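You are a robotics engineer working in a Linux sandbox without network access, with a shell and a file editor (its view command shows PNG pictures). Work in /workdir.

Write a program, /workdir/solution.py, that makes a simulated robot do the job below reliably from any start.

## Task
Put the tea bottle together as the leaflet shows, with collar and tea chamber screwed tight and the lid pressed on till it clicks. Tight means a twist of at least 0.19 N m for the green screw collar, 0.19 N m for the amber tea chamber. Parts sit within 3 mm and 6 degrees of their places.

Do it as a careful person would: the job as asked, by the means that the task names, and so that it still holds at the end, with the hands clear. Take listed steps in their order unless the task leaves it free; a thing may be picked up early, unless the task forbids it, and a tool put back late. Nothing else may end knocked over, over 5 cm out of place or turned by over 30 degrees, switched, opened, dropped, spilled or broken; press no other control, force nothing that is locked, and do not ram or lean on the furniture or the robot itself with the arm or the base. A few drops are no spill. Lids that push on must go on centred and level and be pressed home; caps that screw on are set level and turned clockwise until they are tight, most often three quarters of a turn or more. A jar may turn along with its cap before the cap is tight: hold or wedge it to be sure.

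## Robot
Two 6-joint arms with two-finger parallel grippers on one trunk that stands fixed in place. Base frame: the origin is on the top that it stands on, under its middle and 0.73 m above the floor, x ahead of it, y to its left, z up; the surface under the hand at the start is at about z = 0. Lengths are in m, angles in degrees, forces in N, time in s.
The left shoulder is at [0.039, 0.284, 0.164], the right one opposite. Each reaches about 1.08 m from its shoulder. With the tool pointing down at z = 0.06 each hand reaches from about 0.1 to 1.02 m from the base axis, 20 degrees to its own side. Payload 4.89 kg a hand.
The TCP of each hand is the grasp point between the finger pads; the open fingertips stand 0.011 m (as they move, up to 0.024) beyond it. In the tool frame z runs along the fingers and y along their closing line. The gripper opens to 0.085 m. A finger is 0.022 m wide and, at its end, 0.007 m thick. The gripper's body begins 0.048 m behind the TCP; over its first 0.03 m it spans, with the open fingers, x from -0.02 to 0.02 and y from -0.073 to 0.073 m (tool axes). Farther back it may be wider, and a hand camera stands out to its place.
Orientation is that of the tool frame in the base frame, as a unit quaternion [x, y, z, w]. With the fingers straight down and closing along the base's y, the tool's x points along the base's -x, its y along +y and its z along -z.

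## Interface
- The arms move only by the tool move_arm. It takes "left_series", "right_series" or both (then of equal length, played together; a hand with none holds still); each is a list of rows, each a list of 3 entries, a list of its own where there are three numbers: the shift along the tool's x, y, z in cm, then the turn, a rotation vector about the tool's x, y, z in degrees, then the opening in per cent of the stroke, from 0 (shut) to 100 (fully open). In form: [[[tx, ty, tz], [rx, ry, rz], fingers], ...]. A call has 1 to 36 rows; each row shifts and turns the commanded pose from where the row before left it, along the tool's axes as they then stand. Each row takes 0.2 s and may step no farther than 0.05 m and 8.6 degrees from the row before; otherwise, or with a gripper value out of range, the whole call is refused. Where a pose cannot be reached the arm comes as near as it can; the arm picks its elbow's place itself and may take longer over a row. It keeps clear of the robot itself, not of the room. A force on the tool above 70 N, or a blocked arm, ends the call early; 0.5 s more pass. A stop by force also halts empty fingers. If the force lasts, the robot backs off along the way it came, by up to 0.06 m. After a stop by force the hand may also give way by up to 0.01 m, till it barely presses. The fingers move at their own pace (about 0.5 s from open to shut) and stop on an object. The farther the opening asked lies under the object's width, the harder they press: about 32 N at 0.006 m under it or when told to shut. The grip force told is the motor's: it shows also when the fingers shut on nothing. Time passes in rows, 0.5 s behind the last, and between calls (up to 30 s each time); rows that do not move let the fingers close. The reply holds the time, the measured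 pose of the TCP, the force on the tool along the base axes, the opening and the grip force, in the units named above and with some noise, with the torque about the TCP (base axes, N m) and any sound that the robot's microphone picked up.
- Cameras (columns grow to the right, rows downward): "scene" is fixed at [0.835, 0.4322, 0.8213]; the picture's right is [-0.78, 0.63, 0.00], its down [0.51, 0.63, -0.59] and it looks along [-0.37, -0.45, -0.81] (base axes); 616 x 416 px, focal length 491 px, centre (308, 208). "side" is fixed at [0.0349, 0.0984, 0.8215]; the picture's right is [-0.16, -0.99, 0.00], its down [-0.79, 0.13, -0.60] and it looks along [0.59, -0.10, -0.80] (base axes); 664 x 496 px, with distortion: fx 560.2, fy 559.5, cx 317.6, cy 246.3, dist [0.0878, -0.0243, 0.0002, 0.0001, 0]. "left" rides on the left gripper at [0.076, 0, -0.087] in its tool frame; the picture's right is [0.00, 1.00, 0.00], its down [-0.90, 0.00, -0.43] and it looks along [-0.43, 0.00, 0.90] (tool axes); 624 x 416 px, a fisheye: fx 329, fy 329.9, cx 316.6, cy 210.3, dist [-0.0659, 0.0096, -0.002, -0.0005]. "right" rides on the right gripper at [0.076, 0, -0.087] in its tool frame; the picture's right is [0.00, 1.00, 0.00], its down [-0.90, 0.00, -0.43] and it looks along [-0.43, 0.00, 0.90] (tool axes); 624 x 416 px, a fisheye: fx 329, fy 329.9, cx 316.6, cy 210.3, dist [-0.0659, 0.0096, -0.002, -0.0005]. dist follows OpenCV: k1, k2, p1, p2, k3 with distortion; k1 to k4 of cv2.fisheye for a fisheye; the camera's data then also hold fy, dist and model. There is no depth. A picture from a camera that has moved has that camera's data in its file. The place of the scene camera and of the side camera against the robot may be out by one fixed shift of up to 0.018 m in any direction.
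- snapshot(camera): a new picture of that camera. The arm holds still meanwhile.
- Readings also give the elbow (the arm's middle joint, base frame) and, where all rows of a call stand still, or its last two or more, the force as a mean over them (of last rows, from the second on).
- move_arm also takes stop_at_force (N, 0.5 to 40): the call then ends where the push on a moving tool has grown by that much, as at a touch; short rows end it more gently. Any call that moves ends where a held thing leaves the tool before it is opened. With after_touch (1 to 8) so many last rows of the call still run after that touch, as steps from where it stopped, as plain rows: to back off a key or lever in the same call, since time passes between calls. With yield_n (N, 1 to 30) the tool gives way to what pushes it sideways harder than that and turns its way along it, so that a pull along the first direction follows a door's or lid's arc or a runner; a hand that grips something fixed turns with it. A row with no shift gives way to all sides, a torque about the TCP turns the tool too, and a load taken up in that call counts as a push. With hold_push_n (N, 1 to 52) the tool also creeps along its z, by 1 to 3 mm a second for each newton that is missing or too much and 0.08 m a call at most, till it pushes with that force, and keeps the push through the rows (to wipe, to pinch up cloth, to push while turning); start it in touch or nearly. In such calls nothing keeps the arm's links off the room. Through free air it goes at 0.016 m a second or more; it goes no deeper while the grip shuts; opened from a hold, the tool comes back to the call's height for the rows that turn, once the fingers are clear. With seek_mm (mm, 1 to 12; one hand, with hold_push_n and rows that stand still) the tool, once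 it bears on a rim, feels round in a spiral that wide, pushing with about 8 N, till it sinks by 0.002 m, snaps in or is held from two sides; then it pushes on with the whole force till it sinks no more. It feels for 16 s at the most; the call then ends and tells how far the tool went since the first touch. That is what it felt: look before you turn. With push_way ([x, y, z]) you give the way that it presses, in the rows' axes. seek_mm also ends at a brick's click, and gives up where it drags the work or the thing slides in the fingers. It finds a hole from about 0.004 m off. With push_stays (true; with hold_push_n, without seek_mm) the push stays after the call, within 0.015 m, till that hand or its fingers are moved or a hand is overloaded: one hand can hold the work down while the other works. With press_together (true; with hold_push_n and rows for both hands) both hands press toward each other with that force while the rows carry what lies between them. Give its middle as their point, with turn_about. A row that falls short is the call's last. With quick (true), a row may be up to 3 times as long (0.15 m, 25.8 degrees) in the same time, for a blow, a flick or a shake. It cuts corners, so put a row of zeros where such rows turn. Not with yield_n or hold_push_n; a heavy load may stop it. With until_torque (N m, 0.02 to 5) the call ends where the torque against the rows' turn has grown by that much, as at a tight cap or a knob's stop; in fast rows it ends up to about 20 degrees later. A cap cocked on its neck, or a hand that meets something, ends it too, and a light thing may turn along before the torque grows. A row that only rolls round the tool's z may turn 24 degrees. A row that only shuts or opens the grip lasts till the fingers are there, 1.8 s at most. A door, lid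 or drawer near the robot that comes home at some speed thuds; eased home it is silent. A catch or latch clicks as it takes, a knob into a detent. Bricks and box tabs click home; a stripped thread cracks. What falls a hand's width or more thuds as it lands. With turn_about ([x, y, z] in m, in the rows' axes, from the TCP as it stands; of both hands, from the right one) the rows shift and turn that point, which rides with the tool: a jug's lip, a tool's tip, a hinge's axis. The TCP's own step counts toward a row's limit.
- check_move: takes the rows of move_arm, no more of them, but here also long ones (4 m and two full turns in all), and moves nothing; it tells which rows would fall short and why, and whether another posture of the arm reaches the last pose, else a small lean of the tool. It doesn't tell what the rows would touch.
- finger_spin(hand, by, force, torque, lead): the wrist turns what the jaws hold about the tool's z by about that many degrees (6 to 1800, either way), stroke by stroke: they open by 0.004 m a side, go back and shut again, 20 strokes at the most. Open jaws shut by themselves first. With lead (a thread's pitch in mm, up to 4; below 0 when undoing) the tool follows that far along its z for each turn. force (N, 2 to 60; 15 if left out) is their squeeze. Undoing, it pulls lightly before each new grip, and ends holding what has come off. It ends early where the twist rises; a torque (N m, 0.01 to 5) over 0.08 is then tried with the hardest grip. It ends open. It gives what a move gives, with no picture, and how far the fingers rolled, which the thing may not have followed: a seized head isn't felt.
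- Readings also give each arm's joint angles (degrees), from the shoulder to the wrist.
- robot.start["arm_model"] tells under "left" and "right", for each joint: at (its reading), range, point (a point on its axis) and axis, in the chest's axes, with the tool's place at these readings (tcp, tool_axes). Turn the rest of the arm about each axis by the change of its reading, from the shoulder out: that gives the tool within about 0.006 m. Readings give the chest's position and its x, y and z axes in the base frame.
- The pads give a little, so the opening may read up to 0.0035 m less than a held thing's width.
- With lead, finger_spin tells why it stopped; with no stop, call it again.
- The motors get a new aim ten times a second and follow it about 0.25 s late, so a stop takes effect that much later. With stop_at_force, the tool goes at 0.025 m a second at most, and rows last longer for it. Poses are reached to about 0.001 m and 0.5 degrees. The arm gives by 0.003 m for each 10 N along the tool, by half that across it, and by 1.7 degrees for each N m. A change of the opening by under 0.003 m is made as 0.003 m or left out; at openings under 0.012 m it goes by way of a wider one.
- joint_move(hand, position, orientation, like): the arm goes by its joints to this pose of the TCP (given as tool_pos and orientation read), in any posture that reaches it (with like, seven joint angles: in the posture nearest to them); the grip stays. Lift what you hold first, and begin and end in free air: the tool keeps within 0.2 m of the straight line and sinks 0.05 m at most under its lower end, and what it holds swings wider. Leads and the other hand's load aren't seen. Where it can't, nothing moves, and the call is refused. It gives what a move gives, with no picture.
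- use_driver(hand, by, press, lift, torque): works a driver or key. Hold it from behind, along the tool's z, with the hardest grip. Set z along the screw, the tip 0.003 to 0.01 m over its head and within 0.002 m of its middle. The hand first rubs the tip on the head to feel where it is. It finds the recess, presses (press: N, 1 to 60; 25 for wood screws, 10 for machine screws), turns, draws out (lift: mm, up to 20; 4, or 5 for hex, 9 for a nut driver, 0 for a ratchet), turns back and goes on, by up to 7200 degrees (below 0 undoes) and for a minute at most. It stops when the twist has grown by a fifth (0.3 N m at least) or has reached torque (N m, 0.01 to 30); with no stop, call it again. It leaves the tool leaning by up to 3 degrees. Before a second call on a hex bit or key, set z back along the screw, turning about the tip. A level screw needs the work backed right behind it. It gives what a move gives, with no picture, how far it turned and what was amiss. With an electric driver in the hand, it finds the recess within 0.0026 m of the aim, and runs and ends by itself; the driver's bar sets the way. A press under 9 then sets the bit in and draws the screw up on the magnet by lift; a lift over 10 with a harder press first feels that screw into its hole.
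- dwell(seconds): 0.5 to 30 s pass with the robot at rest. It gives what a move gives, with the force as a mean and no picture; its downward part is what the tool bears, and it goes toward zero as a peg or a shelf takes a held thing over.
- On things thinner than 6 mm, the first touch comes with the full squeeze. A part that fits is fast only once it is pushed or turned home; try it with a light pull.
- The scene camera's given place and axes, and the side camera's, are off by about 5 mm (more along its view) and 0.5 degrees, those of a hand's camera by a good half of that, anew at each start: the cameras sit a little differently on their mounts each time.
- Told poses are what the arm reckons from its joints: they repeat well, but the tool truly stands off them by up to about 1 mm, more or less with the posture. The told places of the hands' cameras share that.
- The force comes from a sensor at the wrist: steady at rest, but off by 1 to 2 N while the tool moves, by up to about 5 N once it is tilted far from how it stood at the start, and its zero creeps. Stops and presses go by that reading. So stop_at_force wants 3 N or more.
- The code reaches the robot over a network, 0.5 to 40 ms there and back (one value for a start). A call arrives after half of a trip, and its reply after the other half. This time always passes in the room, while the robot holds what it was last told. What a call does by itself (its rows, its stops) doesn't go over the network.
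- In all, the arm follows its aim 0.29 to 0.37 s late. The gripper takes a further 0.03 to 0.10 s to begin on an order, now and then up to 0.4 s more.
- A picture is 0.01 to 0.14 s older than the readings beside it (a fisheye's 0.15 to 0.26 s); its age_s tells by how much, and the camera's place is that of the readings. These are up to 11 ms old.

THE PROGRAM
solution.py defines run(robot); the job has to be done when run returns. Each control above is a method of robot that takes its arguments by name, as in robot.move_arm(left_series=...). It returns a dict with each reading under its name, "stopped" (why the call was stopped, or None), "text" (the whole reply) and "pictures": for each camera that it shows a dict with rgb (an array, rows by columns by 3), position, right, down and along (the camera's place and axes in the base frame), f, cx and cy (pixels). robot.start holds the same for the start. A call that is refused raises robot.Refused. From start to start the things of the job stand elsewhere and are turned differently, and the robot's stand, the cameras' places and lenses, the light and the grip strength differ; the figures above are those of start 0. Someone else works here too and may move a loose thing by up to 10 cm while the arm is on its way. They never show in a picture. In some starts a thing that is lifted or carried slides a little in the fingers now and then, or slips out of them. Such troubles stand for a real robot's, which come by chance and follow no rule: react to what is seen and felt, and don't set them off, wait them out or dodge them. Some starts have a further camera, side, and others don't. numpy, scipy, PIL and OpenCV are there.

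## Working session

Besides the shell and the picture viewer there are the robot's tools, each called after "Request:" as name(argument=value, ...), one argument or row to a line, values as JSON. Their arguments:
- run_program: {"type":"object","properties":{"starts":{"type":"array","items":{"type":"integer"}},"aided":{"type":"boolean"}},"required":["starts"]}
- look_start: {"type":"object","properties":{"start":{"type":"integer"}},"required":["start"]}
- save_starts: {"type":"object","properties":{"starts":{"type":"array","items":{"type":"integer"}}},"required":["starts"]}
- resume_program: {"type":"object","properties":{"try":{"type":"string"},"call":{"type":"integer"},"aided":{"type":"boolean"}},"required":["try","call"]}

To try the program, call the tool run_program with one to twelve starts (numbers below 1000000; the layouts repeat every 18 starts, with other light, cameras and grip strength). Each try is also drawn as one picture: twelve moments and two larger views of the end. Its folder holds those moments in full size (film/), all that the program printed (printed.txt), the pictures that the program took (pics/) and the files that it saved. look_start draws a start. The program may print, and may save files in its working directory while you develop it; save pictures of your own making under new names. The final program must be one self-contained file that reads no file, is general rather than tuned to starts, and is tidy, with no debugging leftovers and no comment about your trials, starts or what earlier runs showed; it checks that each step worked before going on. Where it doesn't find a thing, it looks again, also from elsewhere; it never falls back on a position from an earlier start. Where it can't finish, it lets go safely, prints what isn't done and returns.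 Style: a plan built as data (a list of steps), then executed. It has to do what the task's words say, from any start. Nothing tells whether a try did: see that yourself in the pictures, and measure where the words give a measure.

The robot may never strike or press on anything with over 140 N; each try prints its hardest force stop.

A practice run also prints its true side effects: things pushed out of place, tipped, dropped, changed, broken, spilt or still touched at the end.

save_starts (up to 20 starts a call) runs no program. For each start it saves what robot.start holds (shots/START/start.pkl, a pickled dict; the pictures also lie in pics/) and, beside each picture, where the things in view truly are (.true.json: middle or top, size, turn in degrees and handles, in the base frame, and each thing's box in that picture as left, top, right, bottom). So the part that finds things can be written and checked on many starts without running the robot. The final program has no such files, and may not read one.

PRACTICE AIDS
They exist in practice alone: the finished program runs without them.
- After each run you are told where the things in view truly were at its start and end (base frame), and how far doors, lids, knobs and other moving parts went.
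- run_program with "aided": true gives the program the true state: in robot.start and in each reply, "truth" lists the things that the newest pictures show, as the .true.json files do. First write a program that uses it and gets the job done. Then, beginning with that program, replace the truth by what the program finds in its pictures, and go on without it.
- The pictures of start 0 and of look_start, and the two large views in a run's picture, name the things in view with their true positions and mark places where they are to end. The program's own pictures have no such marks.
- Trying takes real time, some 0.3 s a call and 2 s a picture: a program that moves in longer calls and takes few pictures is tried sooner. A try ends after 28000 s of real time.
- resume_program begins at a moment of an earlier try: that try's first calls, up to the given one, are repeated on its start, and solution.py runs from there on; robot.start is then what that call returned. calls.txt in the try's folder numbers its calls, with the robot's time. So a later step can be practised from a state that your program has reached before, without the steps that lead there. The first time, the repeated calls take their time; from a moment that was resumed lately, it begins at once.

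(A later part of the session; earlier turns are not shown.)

```bash
cd /workdir && ls && wc -l src/* && cat src/a_head.py src/b_see.py
```

```text
__pycache__
b.sh
dev
e.sh
lg.sh
pics
rs.py
runs
shots
sm.sh
solution.py
src
start0
summ.py
v
    36 src/a_head.py
   340 src/b_see.py
   282 src/b_see_old.py
   150 src/c_hand.py
   743 src/d_job.py
   547 src/d_job_v1.txt
   110 src/x1.py
    29 src/x2.py
    34 src/x3.py
    32 src/x4.py
    38 src/x5.py
    49 src/x6.py
    23 src/x7.py
   119 src/z_hook.py
  2532 total
from contextlib import suppress
from dataclasses import dataclass, field, replace
from functools import cache

import cv2
import numpy as np
from scipy.spatial import ConvexHull
from scipy.spatial.transform import Rotation

STROKE = 0.085
UP = np.array([0.0, 0.0, 1.0])
LEVEL, ANYWAY = np.eye(3)[:2], np.eye(3)
REACHES = np.array([12, 8, 5, 3, 2, 1.5, 1.5])      # pixels searched for an edge in the rounds of a fit


class Trouble(Exception):
    """A step went wrong in a way that another attempt may put right."""


def wrap(degrees):
    return (degrees + 180.0) % 360.0 - 180.0


def unit(degrees):
    return np.array([np.cos(np.radians(degrees)), np.sin(np.radians(degrees))])


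def tool_axes(heading, pitch=0.0):
    """Fingers down and the camera standing out toward a heading; a pitch over zero swings the camera up."""
    x = np.append(unit(heading), 0.0)
    return np.column_stack([x, np.cross(-UP, x), -UP]) @ Rotation.from_euler("y", pitch, degrees=True).as_matrix()


def tip_length(opening):
    """How far the fingertips stand beyond the TCP at an opening."""
    return np.sqrt(0.0571 ** 2 - (opening / 2 - 0.005) ** 2) - 0.0321


# ---------------------------------------------------------------- the parts

@dataclass(frozen=True, eq=False)
class Part:
    """A solid of revolution. Sizes are in mm, heights from the part's own foot."""
    name: str
    tubes: tuple            # (inner radius, outer radius, from, to) of its opaque walls
    edges: tuple            # (radius, height) of the circles that show in a picture
    seat: float = 0.0       # height of its foot in the finished bottle
    colour: tuple = ()      # least and most redness, blueness and brightness against the surroundings
    lying: float = 90.0     # tilt at which it comes to rest on its side
    glass: tuple = ()       # its clear walls

    @property
    def height(self):
        return max(tube[3] for tube in self.tubes + self.glass) / 1000

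    @property
    def radius(self):
        return max(tube[1] for tube in self.tubes) / 1000

    def depth(self, axis):
        """How far it reaches below its middle when its top points along an axis."""
        rims = np.array([(outer, z) for _, outer, *ends in self.tubes for z in ends]) / 1000
        return np.max(rims[:, 0] * np.hypot(*axis[:2]) - (rims[:, 1] - self.height / 2) * axis[2])


BODY = Part("body", ((0, 27.8, 0, 10.5),), ((27.8, 0), (27.8, 10.5), (24.5, 104.5), (20.9, 125), (16.6, 125)),
            colour=((-0.45, -0.15, -0.8), (-0.05, 0.05, -0.15)), glass=((22, 24.5, 10.5, 104.5), (16.6, 20.9, 112, 125)))
SLEEVE = Part("sleeve", ((25.4, 28, 0, 55.3),), ((28, 0), (25.4, 0), (28, 55.3), (25.4, 55.3)),
              10, ((-1.6, -0.12, -0.9), (-0.6, 0.2, 0.6)))
BASKET = Part("basket", ((0, 13.6, 0, 25), (13.5, 14.5, 25, 51), (15, 20.4, 51, 52), (15.4, 16.5, 52, 63.2)),
              ((13.6, 0), (20.4, 52), (15.4, 63.2)), 75, ((-0.25, -0.08, -0.9), (0.03, 0.17, -0.1)), 82.5)
RING = Part("ring", ((17.5, 20.9, 0, 3.4),), (), 127, ((0.12, -0.8, -1.3), (0.65, 0.05, 0.5)))
COLLAR = Part("collar", ((22, 25.5, 0, 28), (19.8, 20.9, 28, 42)),
              ((25.5, 0), (22, 0), (25.5, 28), (22.1, 30.1), (20.9, 42), (19.8, 42)),
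              113, ((-0.55, -0.22, -1.3), (-0.1, 0.05, -0.33)))
DISC = Part("disc", ((0, 18.7, 0, 2), (0, 5.4, 2, 26.5), (0, 5.8, 26.5, 29.8)), ((18.7, 2), (5.8, 29.4)),
            141, ((-0.2, -0.05, -0.6), (0.0, 0.14, -0.12)), 114)
CHAMBER = Part("chamber", ((23, 26, 0, 51.6), (20.4, 22.6, 51.6, 59.8)),
               ((26, 0), (23, 0), (26, 51.6), (22.6, 51.6), (22.6, 59.8), (20.4, 59.8)),
               141, ((0.08, -0.55, -0.6), (0.33, -0.18, 0.15)))
LID = Part("lid", ((23.5, 26.9, 0, 13.5), (0, 25, 13.5, 15.9)),
           ((26.9, 0), (23.5, 0), (26.9, 13.5), (25, 15.9), (21.1, 15.9)),
           193, ((-0.6, -0.17, -1.1), (-0.15, 0.07, -0.4)))
PARTS = (BODY, SLEEVE, BASKET, RING, COLLAR, DISC, CHAMBER, LID)


def assembly(parts):
    """The body with some parts in their seats, as one solid."""
    return Part("bottle",
                tuple((inner, outer, low + part.seat, high + part.seat)
                      for part in parts for inner, outer, low, high in part.tubes),
                tuple((radius, height + part.seat) for part in parts for radius, height in part.edges),
                glass=BODY.glass)


@dataclass
class Pose:
    """Where a part's middle is and which way its top points, and how well a picture bears that out."""
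    middle: np.ndarray
    axis: np.ndarray = field(default_factory=UP.copy)
    score: float = 0.0

    @property
    def xy(self):
        return self.middle[:2]

    @property
    def tilt(self):
        return np.degrees(np.arccos(np.clip(self.axis[2], -1, 1)))

    @property
    def lean(self):
        """The heading toward which its top leans."""
        return np.degrees(np.arctan2(self.axis[1], self.axis[0]))

    def frame(self):
        side = np.cross(self.axis, [1.0, 0, 0] if abs(self.axis[0]) < 0.8 else [0, 1.0, 0])
        side /= np.linalg.norm(side)
        return np.column_stack([side, np.cross(self.axis, side), self.axis])


def leaning(tilt, heading):
    return np.append(np.sin(np.radians(tilt)) * unit(heading), np.cos(np.radians(tilt)))


def standing(part, xy, foot):
    return Pose(np.append(xy, foot + part.height / 2))


def hidden_by(part, pose, points, eye):
    """Which points have one of a part's walls between them and the eye."""
    frame, foot = pose.frame(), pose.middle - pose.axis * part.height / 2
    points = (points - foot) @ frame * 1000
    rays = (eye - foot) @ frame * 1000 - points
    rays /= np.linalg.norm(rays, axis=1, keepdims=True)
    hidden = np.zeros(len(points), bool)
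    rise = np.where(abs(rays[:, 2]) < 1e-6, 1e-6, rays[:, 2])
    nearest = -(points[:, :2] * rays[:, :2]).sum(1) / np.maximum((rays[:, :2] ** 2).sum(1), 1e-9)
    for inner, outer, low, high in part.tubes:
        ends = (np.array([[low + 0.1], [high - 0.1]]) - points[:, 2]) / rise
        enter, leave = np.maximum(ends.min(0), 0.0), ends.max(0)
        radii = [np.hypot(*(points[:, :2] + rays[:, :2] * t[:, None]).T)
                 for t in (enter, leave, np.clip(nearest, enter, leave))]
        hidden |= (leave > enter) & (radii[2] < outer - 0.1) & (np.maximum(radii[0], radii[1]) > inner + 0.1)
    return hidden


def outline(part, pose, eye, spacing=3.0):
    """Points and tangents (base frame) along the edges of a part that can be seen from the eye."""
    frame = pose.frame()
    foot = pose.middle - pose.axis * part.height / 2
    near = frame.T @ (eye - foot) * 1000
    points, tangents = [], []

    def circle(radius, height):
        angle = np.linspace(0, 2 * np.pi, int(2 * np.pi * radius / spacing), endpoint=False)
        cos, sin = np.cos(angle), np.sin(angle)
        return np.column_stack([radius * cos, radius * sin, 0 * cos + height]), np.column_stack([-sin, cos, 0 * cos])

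    if part is RING:
        inner, outer, _, thickness = part.tubes[0]
        core, along = circle((inner + outer) / 2, thickness / 2)
        across = np.cross(along, near - core)
        across *= thickness / 2 / np.linalg.norm(across, axis=1, keepdims=True)
        return foot + np.vstack([core + across, core - across]) @ frame.T / 1000, np.vstack([along, along]) @ frame.T
    for radius, height in part.edges:
        spots, along = circle(radius, height)
        points.append(spots)
        tangents.append(along)
    away = np.hypot(*near[:2])
    for _, radius, low, high in part.tubes + part.glass:
        if away > radius and high - low > 5:
            heights = np.arange(low + spacing / 2, high, spacing)
            for angle in np.arctan2(near[1], near[0]) + np.array([1, -1]) * np.arccos(radius / away):
                points.append([[radius * np.cos(angle), radius * np.sin(angle), z] for z in heights])
                tangents.append(np.tile(UP, (len(heights), 1)))
    points, tangents = foot + np.vstack(points) @ frame.T / 1000, np.vstack(tangents) @ frame.T
    seen = ~hidden_by(part, pose, points, eye)
    return points[seen], tangents[seen]


# ---------------------------------------------------------------- seeing

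class View:
    """A picture from a hand camera, with the hand's state at that moment."""

    def __init__(self, picture, tool_pos, tool_rot, width, mount):
        self.picture, self.tool_pos, self.tool_rot, self.width = picture, tool_pos, tool_rot, width
        self.image = np.sqrt(cv2.GaussianBlur(picture["rgb"].astype(np.float32), (0, 0), 0.6) / 255 + 0.02)
        self.screens = []           # (part, pose) of what stands in the way
        self.remount(mount)
        across, down = (cv2.Sobel(self.image, cv2.CV_32F, *order, scale=1 / 8) for order in ((1, 0), (0, 1)))
        xx, yy, xy = (across ** 2).sum(2), (down ** 2).sum(2), (across * down).sum(2)
        slope = np.sqrt(xx + yy) + 1e-6
        self.grain = np.dstack([xx - yy, 2 * xy]) / (slope * (slope + 0.03))[..., None]

    def remount(self, mount):
        """Correct the camera's told place by a shift and a turn in its own axes."""
        axes = np.column_stack([self.picture[name] for name in ("right", "down", "along")])
        self.eye = np.array(self.picture["position"]) + axes @ mount[:3]
        self.axes = axes @ Rotation.from_rotvec(mount[3:]).as_matrix()

    def project(self, points):
        picture = self.picture
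        x, y, z = ((points - self.eye) @ self.axes).T
        radial = np.maximum(np.hypot(x, y), 1e-9)
        angle = np.minimum(np.arctan2(radial, z), 1.4)
        scale = angle * np.polyval([*picture["dist"][::-1], 1.0], angle ** 2) / radial
        return np.column_stack([picture["f"] * scale * x + picture["cx"], picture["fy"] * scale * y + picture["cy"]])

    def frames(self, points):
        """Which points lie within the picture."""
        pixels = self.project(points)
        rows, columns = self.image.shape[:2]
        inside = (pixels > 3).all(1) & (pixels < [columns - 4, rows - 4]).all(1)
        return inside & (np.hypot(*(pixels - [self.picture["cx"], self.picture["cy"]]).T) < 0.95 * self.picture["f"])

    def shows(self, points):
        """Which points lie within the picture and not behind the gripper."""
        shown = self.frames(points)
        eye = (self.eye - self.tool_pos) @ self.tool_rot
        rays = (points - self.tool_pos) @ self.tool_rot - eye
        tip, half = tip_length(self.width), self.width / 2
        for face in (0.012, 0.0, -0.012):
            reach = (face - eye[0]) / np.minimum(rays[:, 0], -1e-6)
            _, y, z = (eye + rays * reach[:, None]).T
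            outer = np.minimum(half + 0.011 + 0.6 * np.maximum(tip - 0.015 - z, 0), 0.078)
            inner = half - 0.0012 - np.maximum(tip - 0.04 - z, 0)
            shown &= ~((reach < 1) & (z < tip + 0.0015) & (((abs(y) > inner) & (abs(y) < outer)) | (z < -0.045)))
        return shown

    def trace(self, part, pose, spacing=3.0):
        """The part's visible edges: points, their pixels, the pixels' normals, and the share not hidden."""
        points, tangents = outline(part, pose, self.eye, spacing)
        shown = self.shows(points)
        for screen in self.screens:
            shown &= ~hidden_by(*screen, points, self.eye)
        points, tangents = points[shown], tangents[shown]
        pixels = self.project(points)
        along = self.project(points + 0.0005 * tangents) - pixels
        normals = along[:, ::-1] * [1, -1] / np.maximum(np.linalg.norm(along, axis=1, keepdims=True), 1e-9)
        return points, pixels, normals, shown.mean()

    def sample(self, pixels):
        pixels = pixels.astype(np.float32)
        return cv2.remap(self.image, pixels[..., 0], pixels[..., 1], cv2.INTER_CUBIC, borderMode=cv2.BORDER_REPLICATE)

    def nearest_edges(self, pixels, normals, reach):
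        """For each pixel, how far along its normal the picture's edge lies, and how strong that is (0 to 1)."""
        offsets = np.arange(-reach - 1.0, reach + 1.01, 0.5)
        colours = self.sample(pixels[:, None] + normals[:, None] * offsets[:, None])
        slope = np.linalg.norm(colours[:, 2:] - colours[:, :-2], axis=2)
        before, here, after = slope[:, :-2], slope[:, 1:-1], slope[:, 2:]
        offsets = offsets[2:-2]
        merit = ((here >= before) & (here > after)) * here / (here + 0.03) * np.exp(-0.5 * (offsets / reach) ** 2)
        best = np.arange(len(pixels)), merit.argmax(1)
        before, here, after = before[best], here[best], after[best]
        between = 0.25 * (after - before) / np.maximum(2 * here - before - after, 1e-6)
        return offsets[best[1]] + np.clip(between, -0.25, 0.25), (merit[best] > 0) * here / (here + 0.03)

    def misfit(self, part, pose, reach, motions):
        """Rows along a part's edges: how far the picture's edge lies off, its strength, and what each motion does."""
        points, pixels, normals, _ = self.trace(part, pose, 2.0)
        if len(points) < 20:
            return np.zeros((0, 2 + len(motions(points))))
        slopes = [((self.project(points + 1e-4 * motion) - pixels) * normals).sum(1) / 1e-4 for motion in motions(points)]
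        return np.column_stack([*self.nearest_edges(pixels, normals, reach), *slopes])

    def pixels_per_metre(self, place):
        return self.picture["f"] / np.linalg.norm(place - self.eye)

    def support(self, grain, pixels, normals):
        """How well the picture's edges run along the model's, for each row of pixels."""
        found = cv2.remap(grain, np.asarray(pixels, np.float32), None, cv2.INTER_LINEAR)
        wanted = np.column_stack([normals[:, 0] ** 2 - normals[:, 1] ** 2, 2 * normals[:, 0] * normals[:, 1]])
        return found.reshape(len(found), -1) @ np.float32(wanted).ravel() / len(normals)

    def colour(self, pose, pixels):
        """Redness, blueness and brightness against the surroundings, just inside a part's outline."""
        hull = cv2.convexHull(pixels.astype(np.float32))[:, 0]
        inward = pixels.mean(0) - hull
        inward *= 0.0017 * self.pixels_per_metre(pose.middle) / np.linalg.norm(inward, axis=1, keepdims=True)
        inside, outside = np.median(2 * np.log(np.maximum(self.sample(np.stack([hull + inward, hull - 3 * inward])), 0.1)), 1)
        return np.array([inside[0] - inside[1], inside[2] - inside[1], inside[1] - outside[1]])

    def candidates(self, part, rests, centre, reach, count):
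        """The poses with the best edge support on a grid round a centre; rests are (height of middle, axis)."""
        scale = self.pixels_per_metre(np.append(centre, rests[0][0]))
        step = np.clip((2.4 if len(rests) > 3 else 1.6) / scale, 0.0015, 0.003)
        cell = 20 * step
        fine = np.arange(-9.5, 10) * step
        shifts = np.stack(np.meshgrid(fine, fine), -1).reshape(-1, 2).astype(np.float32)
        grain = cv2.GaussianBlur(self.grain, (0, 0), 0.5 * step * scale)
        coarse = cell * np.arange(-round(reach / cell), round(reach / cell) + 1)
        cells = centre + np.stack(np.meshgrid(coarse, coarse), -1).reshape(-1, 2)
        cells = cells[np.linalg.norm(cells - centre, axis=1) < reach + cell / 2]
        found = []
        for height, axis in rests:
            middles = np.column_stack([cells, np.full(len(cells), height)])
            for middle in middles[self.frames(middles) & (np.linalg.norm(middles - self.eye, axis=1) < 0.6)]:
                points, pixels, normals, share = self.trace(part, Pose(middle, axis), 6.0)
                if share < 0.4:
                    continue
                slopes = np.float32([(self.project(points + 0.001 * way) - pixels).ravel() / 0.001 for way in LEVEL])
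                shifted = (np.float32(pixels).ravel() + shifts @ slopes).reshape(len(shifts), -1, 2)
                support = self.support(grain, shifted, normals)
                found.append(Pose(middle + np.append(shifts[support.argmax()], 0), axis, support.max() * share ** 0.5))
        return sorted(found, key=lambda pose: -pose.score)[:count]

    def likeness(self, part, pose):
        """How well the colour at a pose suits a part, from 0 to 1."""
        pixels = self.trace(part, pose)[1]
        if not part.colour or len(pixels) < 12:
            return 1.0
        colour = self.colour(pose, pixels)
        excess = (colour - np.clip(colour, *part.colour)) / [0.08, 0.08, 0.15]
        return np.exp(-excess @ excess)

    def rating(self, part, pose):
        """How sure it is, by its edges, that a part shows at a pose."""
        _, pixels, normals, share = self.trace(part, pose, 2.5)
        if len(pixels) < 15:
            return 0.0
        gaps, strength = self.nearest_edges(pixels, normals, 1.5)
        closeness = np.mean(strength * np.exp(-0.5 * (gaps / 0.7) ** 2))
        return (self.support(self.grain, pixels[None], normals)[0] + closeness) / 2 * share ** 0.25


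def robust_step(rows, reach, stiffness, offset=0.0):
    """The amounts of the motions that close the gaps best, with stray edges counting little."""
    gaps, strength, slopes = rows[:, 0], rows[:, 1], rows[:, 2:]
    step = np.zeros(slopes.shape[1])
    for _ in range(4):
        weighted = slopes.T * strength ** 2 / (1 + ((gaps - slopes @ step) / (0.3 * reach)) ** 2)
        step = np.linalg.solve(weighted @ slopes + np.eye(len(step)) * stiffness, weighted @ gaps - stiffness * offset)
    return step


def match(views, part, pose, shifts=LEVEL, turns=(), widest=5, coloured=False):
    """Move a pose along some directions and about some axes till its edges meet those in the views, and rate it."""
    pose = Pose(pose.middle.copy(), pose.axis.copy())
    shifts, turns = np.reshape(shifts, (-1, 3)), np.reshape(turns, (-1, 3)) / part.radius

    def motions(points):
        return [*shifts, *(np.cross(turn, points - pose.middle) for turn in turns)]

    for reach in REACHES[REACHES <= widest]:
        step = robust_step(np.vstack([view.misfit(part, pose, reach, motions) for view in views]), reach, 1e4)
        pose.middle += step[:len(shifts)] @ shifts
        pose.axis = Rotation.from_rotvec(step[len(shifts):] @ turns).apply(pose.axis)
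    pose.score = np.mean([view.rating(part, pose) * (view.likeness(part, pose) if coloured else 1.0) for view in views])
    return pose


def best(poses):
    return max(poses, key=lambda pose: pose.score, default=Pose(np.zeros(3)))


def calibrate(sightings, poses, mount):
    """The camera's error on its mount, from standing parts seen from several sides; poses are put right too."""
    parts = list(poses)
    stiffness = np.array([0.003 ** -2] * 3 + [0.006 ** -2] * 3 + [1e3] * 2 * len(parts))
    for reach in (5, 5, 4, 4, 3, 3, 2, 2, 2, 1.5, 1.5, 1.5):
        rows = []
        for view, part in sightings:
            view.remount(mount)
            rows.append(view.misfit(part, poses[part], reach, lambda points: [
                *-view.axes.T, *(np.cross(points - view.eye, axis) for axis in view.axes.T),
                *(way * (other is part) for other in parts for way in LEVEL)]))
        step = robust_step(np.vstack(rows), reach, stiffness, np.append(mount, np.zeros(2 * len(parts))))
        mount = mount + step[:6]
        for part, shift in zip(parts, step[6:].reshape(-1, 2)):
            poses[part].middle[:2] += shift
    for view, _ in sightings:
        view.remount(mount)
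    return mount
```

```bash
cd /workdir && cat src/c_hand.py && cat src/z_hook.py && cat b.sh sm.sh e.sh lg.sh rs.py
```

```text
# ---------------------------------------------------------------- moving

@cache
def hand_points(opening):
    """Points over the fingers, their links, the gripper's body, its camera and the wrist, in the tool's frame."""
    tip, half = tip_length(opening), opening / 2
    boxes = (((-0.011, 0.011), (half, half + 0.008), (tip - 0.02, tip)),
             ((-0.014, 0.014), (half, half + 0.022), (-0.02, tip - 0.028)),
             ((-0.02, 0.02), (0.0, 0.073), (-0.078, -0.02)),
             ((-0.06, 0.098), (0.0, 0.035), (-0.125, -0.077)),
             ((-0.04, 0.04), (0.0, 0.04), (-0.28, -0.125)))
    grids = [np.meshgrid(*(np.linspace(low, high, 2 + int((high - low) / 0.014)) for low, high in box)) for box in boxes]
    points = np.vstack([np.stack(grid, -1).reshape(-1, 3) for grid in grids])
    return np.vstack([points, points * [1, -1, 1]])


class Hand:
    """One arm with its gripper and camera. The fingers always close along a level line."""

    def __init__(self, robot, side):
        self.robot, self.side = robot, side
        self.sign = 1 if side == "left" else -1
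        model = robot.start["arm_model"][side]
        self.base = np.array(model["point"][0][:2]) + robot.start["chest position"][:2]
        self.wrist_offset = abs(np.subtract(model["tcp"], model["point"][0]) @ model["axis"][1])
        self.roll_sign = np.sign(model["axis"][-1][2])
        self.opening = STROKE
        self.mount = np.zeros(6)
        self.read(robot.start)

    def read(self, reply):
        def get(name):
            return reply[f"{self.side}_{name}"]

        self.pos = np.array(get("tool_pos"))
        self.rot = Rotation.from_quat(get("orientation")).as_matrix()
        self.force, self.twist = np.array(get("contact_force")), get("torque")[2]
        self.width, self.squeeze = get("grip_width"), get("grasp_force")
        self.stopped, self.text = reply["stopped"], reply["text"]
        self.dropped = "left the tool" in (self.stopped or "")
        rough = self.neutral(self.pos) + self.roll_sign * get("joint angles")[-1]
        self.heading = rough + wrap(np.degrees(np.arctan2(self.rot[1, 1], self.rot[0, 1])) + 90.0 - rough)
        self.pitch = np.degrees(np.arctan2(self.rot[2, 0], -self.rot[2, 2]))

    def neutral(self, place):
        """The heading that has the wrist's roll in the middle of its range at a place."""
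        dx, dy = place[:2] - self.base
        aside = np.arcsin(min(1.0, self.wrist_offset / np.hypot(dx, dy)))
        return 180.0 + np.degrees(np.arctan2(dy, dx) + self.sign * aside)

    def row(self, shift=(0, 0, 0), turn=(0, 0, 0)):
        return [[100.0 * v for v in shift], [float(v) for v in turn], float(100.0 * self.opening / STROKE)]

    def play(self, rows, **options):
        for first in range(0, len(rows), 36):
            self.read(self.robot.move_arm(**{f"{self.side}_series": rows[first:first + 36]}, **options))
            if self.dropped:
                raise Trouble("a part slipped out of the fingers")
            if self.stopped:
                break

    def rows_through(self, stations):
        """One row to each (place, heading, pitch) in turn."""
        rows, pos, rot = [], self.pos, self.rot
        for place, heading, pitch in stations:
            following = tool_axes(heading, pitch)
            rows.append(self.row(rot.T @ (place - pos), Rotation.from_matrix(rot.T @ following).as_rotvec(degrees=True)))
            pos, rot = place, following
        return rows

    def move(self, place, heading=None, pitch=None, pace=0.04):
        """A straight, eased move."""
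        begin = np.array([*self.pos, self.heading, self.pitch])
        end = np.array([*place, self.heading if heading is None else heading, self.pitch if pitch is None else pitch])
        count = max(np.linalg.norm((end - begin)[:3]) / pace, np.linalg.norm((end - begin)[3:]) / 7.5)
        weights = [0.4] + [1.0] * int(np.ceil(count)) + [0.4] if count > 1 else [1.0]
        stations = begin + np.outer(np.cumsum(weights) / sum(weights), end - begin)
        self.play(self.rows_through([(station[:3], *station[3:]) for station in stations]))
        if self.stopped:
            raise Trouble(f"the {self.side} hand was stopped on its way")

    def shift(self, step, pace=0.04):
        self.move(self.pos + step, pace=pace)

    def rise(self, height, pace=0.04):
        self.move([*self.pos[:2], height], pace=pace)

    def feel(self, step, force):
        """Go slowly by a step, stopping at a touch; tells whether it touched."""
        count = max(1, int(np.ceil(np.linalg.norm(step) / 0.005)))
        self.play([self.row(self.rot.T @ step / count)] * count, stop_at_force=force)
        return bool(self.stopped)

    def sink(self, height, force):
        return self.feel(UP * (height - self.pos[2]), force)

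    def settle(self, xy, tolerance=0.0003):
        """Bring the TCP exactly over a place. The joints stick on tiny moves, so each try takes a run-up."""
        for _ in range(6):
            miss = np.append(xy - self.pos[:2], 0.0)
            if np.linalg.norm(miss) < tolerance:
                return
            run_up = np.append(0.002 * unit(self.neutral(self.pos) + 90), 0.004)
            self.play([self.row(self.rot.T @ run_up), self.row(), self.row(self.rot.T @ (0.7 * miss - run_up))])

    def reaches(self, stations):
        """Whether the hand can go through each (place, heading, pitch) in turn."""
        place, heading, pitch = stations[0]
        begin, end = np.array([*self.pos, self.heading, self.pitch]), np.array([*place, heading, pitch])
        between = [(station[:3], *station[3:]) for station in np.linspace(begin, end, 5)[1:-1]]
        rows = self.rows_through(between + list(stations))
        return "short" not in self.robot.check_move(**{f"{self.side}_series": rows})["text"]

    def grip(self, opening):
        self.opening = float(np.clip(opening, 0.0, STROKE))
        self.play([self.row()] * 3)

    def holds(self, width):
        return self.squeeze > 5.0 and abs(self.width - width) < 0.003

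    def mean_squeeze(self):
        readings = [self.squeeze]
        for _ in range(2):
            self.read(self.robot.dwell(seconds=0.5))
            readings.append(self.squeeze)
        return np.mean(readings)

    def carried(self, pose):
        """A pose in the tool's frame."""
        return Pose((pose.middle - self.pos) @ self.rot, pose.axis @ self.rot)

    def seen_at(self, held):
        """A carried pose in the base frame."""
        return Pose(self.pos + self.rot @ held.middle, self.rot @ held.axis)

    def roll(self, degrees, step=20.0, **options):
        """Turn about the tool's z; more than zero is clockwise from above."""
        count = max(1, int(np.ceil(abs(degrees) / step)))
        self.play([self.row(turn=(0, 0, degrees / count))] * count, **options)

    def push(self, newtons, rows=8, **options):
        self.play([self.row()] * rows, hold_push_n=newtons, **options)

    def look(self):
        """A picture, taken once the arm has come to rest."""
        self.read(self.robot.dwell(seconds=0.5))
        picture = self.robot.snapshot(camera=self.side)["pictures"][self.side]
        return View(picture, self.pos, self.rot, self.width, self.mount)


# ======== development harness ========
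RESUME = None
import pickle as _pk, builtins as _b, traceback as _tb, time as _time
np.set_printoptions(precision=4, suppress=True, linewidth=200)
_log = open('log.txt', 'w')
def log(*a):
    _log.write(' '.join(str(x) for x in a).replace(', ', ',') + '\n'); _log.flush()
def print(*a):
    log('PRINT', *a); _b.print(*a)
ARM0 = {'left': {'at': [23.65, 15.11, 0.0, 73.91, 89.03, 90.0, 23.65], 'range': [[-170.0, 170.0], [-95.0, 112.0], [0.0, 0.0], [2.0, 164.0], [-66.0, 273.0], [-170.0, 170.0], [-175.0, 175.0]], 'point': [[0.06, 0.42, 0.0], [0.0046, 0.2936, 0.0], [0.0046, 0.2936, 0.0], [0.1587, 0.3691, 0.4103], [0.5177, 0.2119, 0.417], [0.4667, 0.0956, 0.417], [0.5584, 0.0554, 0.3171]], 'axis': [[0.0, 0.0, -1.0], [0.4012, 0.916, 0.0], [0.0, 0.0, 0.0], [0.4012, 0.916, 0.0], [-0.4012, -0.916, 0.0], [0.916, -0.4012, 0.0003], [-0.0002, 0.0001, 1.0]], 'tcp': [0.5584, 0.0554, 0.175], 'tool_axes': [[-1.0, 0.0001, -0.0002], [0.0001, 1.0, -0.0001], [0.0002, -0.0001, -1.0]]}, 'right': {'at': [-11.96, -6.85, 0.0, 95.12, 88.33, 90.14, -11.99], 'range': [[-170.0, 170.0], [-95.0, 112.0], [0.0, 0.0], [2.0, 164.0], [-66.0, 273.0], [-170.0, 170.0], [-175.0, 175.0]], 'point': [[0.06, -0.42, 0.0], [0.0886, -0.285, 0.0], [0.0886, -0.285, 0.0], [0.0119, -0.4026, 0.422], [0.3952, -0.4839, 0.4339], [0.4215, -0.3596, 0.4339], [0.5194, -0.3806, 0.334]], 'axis': [[0.0, 0.0, 1.0], [0.2073, 0.9783, 0.0], [0.0, 0.0, 0.0], [0.2073, 0.9783, 0.0], [-0.2073, -0.9783, 0.0], [-0.9783, 0.2073, -0.0011], [0.0006, -0.0026, -1.0]], 'tcp': [0.5195, -0.381, 0.1919], 'tool_axes': [[-1.0, -0.0005, -0.0006], [-0.0005, 1.0, -0.0026], [0.0006, -0.0026, -1.0]]}}
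class Spy:
    def __init__(s, robot):
        s.r = robot; s.start = dict({'arm_model': ARM0}, **robot.start); s.Refused = robot.Refused; s.truth = {}; s.shots = []; s.last = robot.start; s.n = 0; s.tag = ''
        s.note(robot.start)
    def note(s, rep):
        if 'left_tool_pos' in rep: s.last = rep
        for t in rep.get('truth') or []:
            n = t['name'].split()[-1] if 'tray' not in t['name'] else t['name'].split()[0]
            if 'tilt' not in t: continue
            o = s.truth.get(n)
            if o and (np.abs(np.subtract(o['centre'], t['centre'])).max() > (0.0005 if n in ('leaflet', 'grey', 'cream') else 0.0015) or abs(o['tilt'] - t['tilt']) > 1):
                log('     ~', n, t['centre'], 'tilt', t['tilt'], 'yaw', t['yaw']); s.shown = True
                s.truth[n] = t
            elif o: o['now'] = t
            else: s.truth[n] = t
            s.truth[n]['now'] = {k: v for k, v in t.items() if k != 'now'}
        return rep
    def T(s, n): return s.truth[n]['now']
    def move_arm(s, **k):
        rep = s.r.move_arm(**k); s.n += 1
        h = 'left' if 'left_series' in k else 'right'; rows = k[h + '_series']
        R = Rotation.from_quat(rep[h + '_orientation']).as_matrix()
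        extra = ' '.join(l for l in rep['text'].split('\n') if not l.startswith(('left_', 'right_', 'clock', 'chest', 'left joints', 'right joints')))
        extra = extra.replace("the force on the tool changed by as much as was asked; the commanded pose now lies on the row's line, as far along as the tool got", 'TOUCH').replace('; the commanded pose is now the measured one', '').replace('stopped in row ', 'r').replace(' (left hand)', '').replace(' (right hand)', '')
        opts = ' '.join('%s=%s' % (a.replace('stop_at_force', 'saf').replace('hold_push_n', 'push').replace('until_torque', 'ut'), v) for a, v in k.items() if 'series' not in a)
        log('#%d t%.0f %s n%d %s| %.1f %.1f %.1f h%.0f l%.1f F%s T%.2f c%.1f w%.1f g%.1f %s' % (s.n, rep['clock'], h[0].upper(), len(rows), opts, *(1000 * np.array(rep[h + '_tool_pos'])),
            (np.degrees(np.arctan2(R[1, 1], R[0, 1])) + 90) % 360, np.degrees(np.arccos(min(1, -R[2, 2]))), rep[h + '_contact_force'], rep[h + '_torque'][2], rows[-1][2] * .85, 1000 * rep[h + '_grip_width'], rep[h + '_grasp_force'], extra[:300]))
        return s.note(rep)
    def check_move(s, **k):
        s.n += 1; return s.r.check_move(**k)
    def dwell(s, **k):
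        s.n += 1; rep = s.r.dwell(**k)
        if 'heard' in rep['text'] or 'left the' in rep['text']: log('#%d dwell' % s.n, [l for l in rep['text'].split('\n') if 'heard' in l or 'left the' in l])
        return s.note(rep)
    def snapshot(s, camera):
        rep = s.note(s.r.snapshot(camera=camera)); s.n += 1
        pic = dict(rep['pictures'][camera]); pic['cam'] = camera; pic['tag'] = s.tag; pic['n'] = s.n
        pic['truth'] = {n: t['now'] for n, t in s.truth.items()}
        pic['seen'] = [t['name'].split()[-1] for t in rep.get('truth') or []]
        if camera in ('left', 'right'):
            pic['tool'] = (np.array(s.last[camera + '_tool_pos']), Rotation.from_quat(s.last[camera + '_orientation']).as_matrix()); pic['width'] = s.last[camera + '_grip_width']
        pic['png'] = cv2.imencode('.png', pic.pop('rgb'))[1]
        s.shots.append(pic); log('#%d snap %s [%d] %s' % (s.n, camera, len(s.shots) - 1, s.tag))
        return rep
SPY = None
def _err(part, pose):
    t = SPY.truth.get(getattr(part, 'name', '')) if SPY else None
    if pose is None: return 'None'
    s = '%s tilt %.1f sc %.2f' % (np.round(pose.middle * 1000, 1), pose.tilt, pose.score)
    if t: s += ' ERR %s ttilt %s' % (np.round((pose.middle - t['now']['centre']) * 1000, 1), t['now']['tilt'])
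    return s
def _wrap(name, after=None, head=False):
    f = getattr(Job, name, None)
    if f is None: return
    def g(self, *a, **k):
        global JOB
        JOB = self
        label = name + ' ' + ' '.join(getattr(x, 'name', x) for x in a if isinstance(x, (Part, str)))
        if head: log('=====' if head == 1 else '--', label); SPY.tag = label
        r = f(self, *a, **k)
        if after: log('     >', label, after(self, a, r))
        return r
    g.__name__ = name
    setattr(Job, name, g)
if 'Job' in globals():
    _wrap('survey', lambda j, a, r: ''.join('\n       %s %s' % (p.name, _err(p, q)) for p, q in j.poses.items()), 1)
    _wrap('calibrate', lambda j, a, r: '%s body %s' % (np.round(j.hand.mount * 1000, 1), _err(BODY, j.poses[BODY])), 1)
    for _n in ('put', 'screw', 'press', 'ease_down'): _wrap(_n, None, 1)
    for _n in ('approach', 'take', 'lower', 'set_down', 'stand_up', 'let_go', 'coax_ring'): _wrap(_n, None, 2)
    _wrap('line_up', lambda j, a, r: np.round(r * 1000, 1), 2)
    _wrap('search', lambda j, a, r: _err(a[0], j.poses[a[0]]), 2)
    _wrap('spot', lambda j, a, r: _err(a[1], r))
    _wrap('measure_held', lambda j, a, r: _err(a[1], r))
    _wrap('spot_bottle', lambda j, a, r: '%s %s' % (None if r is None else round(r * 1000, 1), _err(BODY, j.poses[BODY])))
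    _wrap('inspect', lambda j, a, r: '%s | %.1f %.1f' % (_err(a[0], j.poses[a[0]]), r[0] * 1000, r[1] * 1000), 2)
    _wrap('regrip', lambda j, a, r: '%s want %.1f' % (r, a[1] * 1000))
    _wrap('choose', lambda j, a, r: '%s h%.0f p%.0f room %.1f at %s' % (j.hand.side, r.heading, r.pitch, r.room * 1000, np.round(r.place * 1000)))
_states = []
def _state(j):
    return dict(poses={p.name: (q.middle.tolist(), q.axis.tolist()) for p, q in j.poses.items()}, fitted=[p.name for p in j.fitted], mounts=[h.mount.tolist() for h in j.hands], hand=j.hand.side,
                driven=[p.name for p in j.driven], opening=[h.opening for h in j.hands], homes={p.name: q.middle.tolist() for p, q in j.homes.items()}, lost=[p.name for p in j.lost], placed=[p.name for p in j.placed])
if 'perform' in globals():
    _perform = perform
    def perform(job, step):
        if RESUME and not _states:
            P = {p.name: p for p in PARTS}
            job.poses = {P[n]: Pose(np.array(a), np.array(b)) for n, (a, b) in RESUME['poses'].items()}
            for n in RESUME['fitted'][1:]: job.poses[P[n]] = None; job.fit(P[n])
            for h, m, o in zip(job.hands, RESUME['mounts'], RESUME['opening']): h.mount = np.array(m); h.opening = o
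            job.hand = job.hands[RESUME['hand'] == 'right']; job.driven = {P[n] for n in RESUME['driven']}
            job.homes = {P[n]: Pose(np.array(a)) for n, a in RESUME['homes'].items()}; job.lost = {P[n] for n in RESUME['lost']}; job.placed = {P[n] for n in RESUME['placed']}
            SPY.n = RESUME['n']
        _states.append(dict(_state(job), title=step.title, n=SPY.n)); _pk.dump(_states, open('states.pkl', 'wb'))
        return _perform(job, step)
    if RESUME:
        _i = [s.title for s in PLAN].index(RESUME['title']); PLAN = PLAN[_i:_i + RESUME['count']]
_run = run
if len(__import__('os').sched_getaffinity(0)) > 0: cv2.setNumThreads(1)
def run(robot):
    global SPY
    SPY = spy = Spy(robot); t0 = _time.process_time()
    try: _run(spy)
    except Exception:
        log(_tb.format_exc()); _b.print('EXC', _tb.format_exc()[-300:])
    finally:
        log('cpu %.0f' % (_time.process_time() - t0))
        _pk.dump(spy.shots, open('shots.pkl', 'wb'))
#!/bin/bash
cd /workdir/src; cat "$@" z_hook.py > ../solution.py; python3 -m py_compile ../solution.py
#!/bin/bash
# sm.sh run [cols]: the log without calls
grep -v '^#\|^     ~' /workdir/runs/$1/log.txt | sed 's/^     //; s/  */ /g; s/\[ /[/g; s/ \]/]/g' | cut -c1-${2:-170}
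#!/bin/bash
# e.sh run [from] [to]: on_bottle/calibrate/print lines
sed -n "/${2:-=====}/,/${3:-zzz}/p" /workdir/runs/$1/log.txt | grep '> inspect\|> calib\|PRINT\|> search\|None\|> regrip\|Error\|~ leaflet\|~ grey\|~ cream' | sed 's/^     > //; s/  */ /g; s/\[ /[/g; s/ \]/]/g; s/ ttilt 0//; s/inspect //' | cut -c1-150
#!/bin/bash
# lg.sh run from-pattern to-pattern [cols]
sed -n "/$2/,/$3/p" /workdir/runs/$1/log.txt | grep -v 'snap ' | grep -v '     ~\|     err' | sed 's/ F\[/ [/; s/ tilt 0//; s/the torque grew by the amount asked/TORQUE/' | awk '/^     /{printf " %s", substr($0,6,200); next}{printf "\n%s",$0}' | cut -c1-${4:-200}
# rs.py RUN title-part count: build a resuming solution
import sys,pickle,subprocess
subprocess.run('./b.sh a_head.py b_see.py c_hand.py d_job.py',shell=True,cwd='/workdir')
st=[s for s in pickle.load(open(f'/workdir/runs/{sys.argv[1]}/states.pkl','rb')) if sys.argv[2] in s['title']][int(sys.argv[4]) if len(sys.argv)>4 else 0]
st['count']=int(sys.argv[3]) if len(sys.argv)>3 else 99
s=open('/workdir/solution.py').read().replace('RESUME = None','RESUME = '+repr(st)); open('/workdir/solution.py','w').write(s); print(st['title'],'call',st['n'])
```

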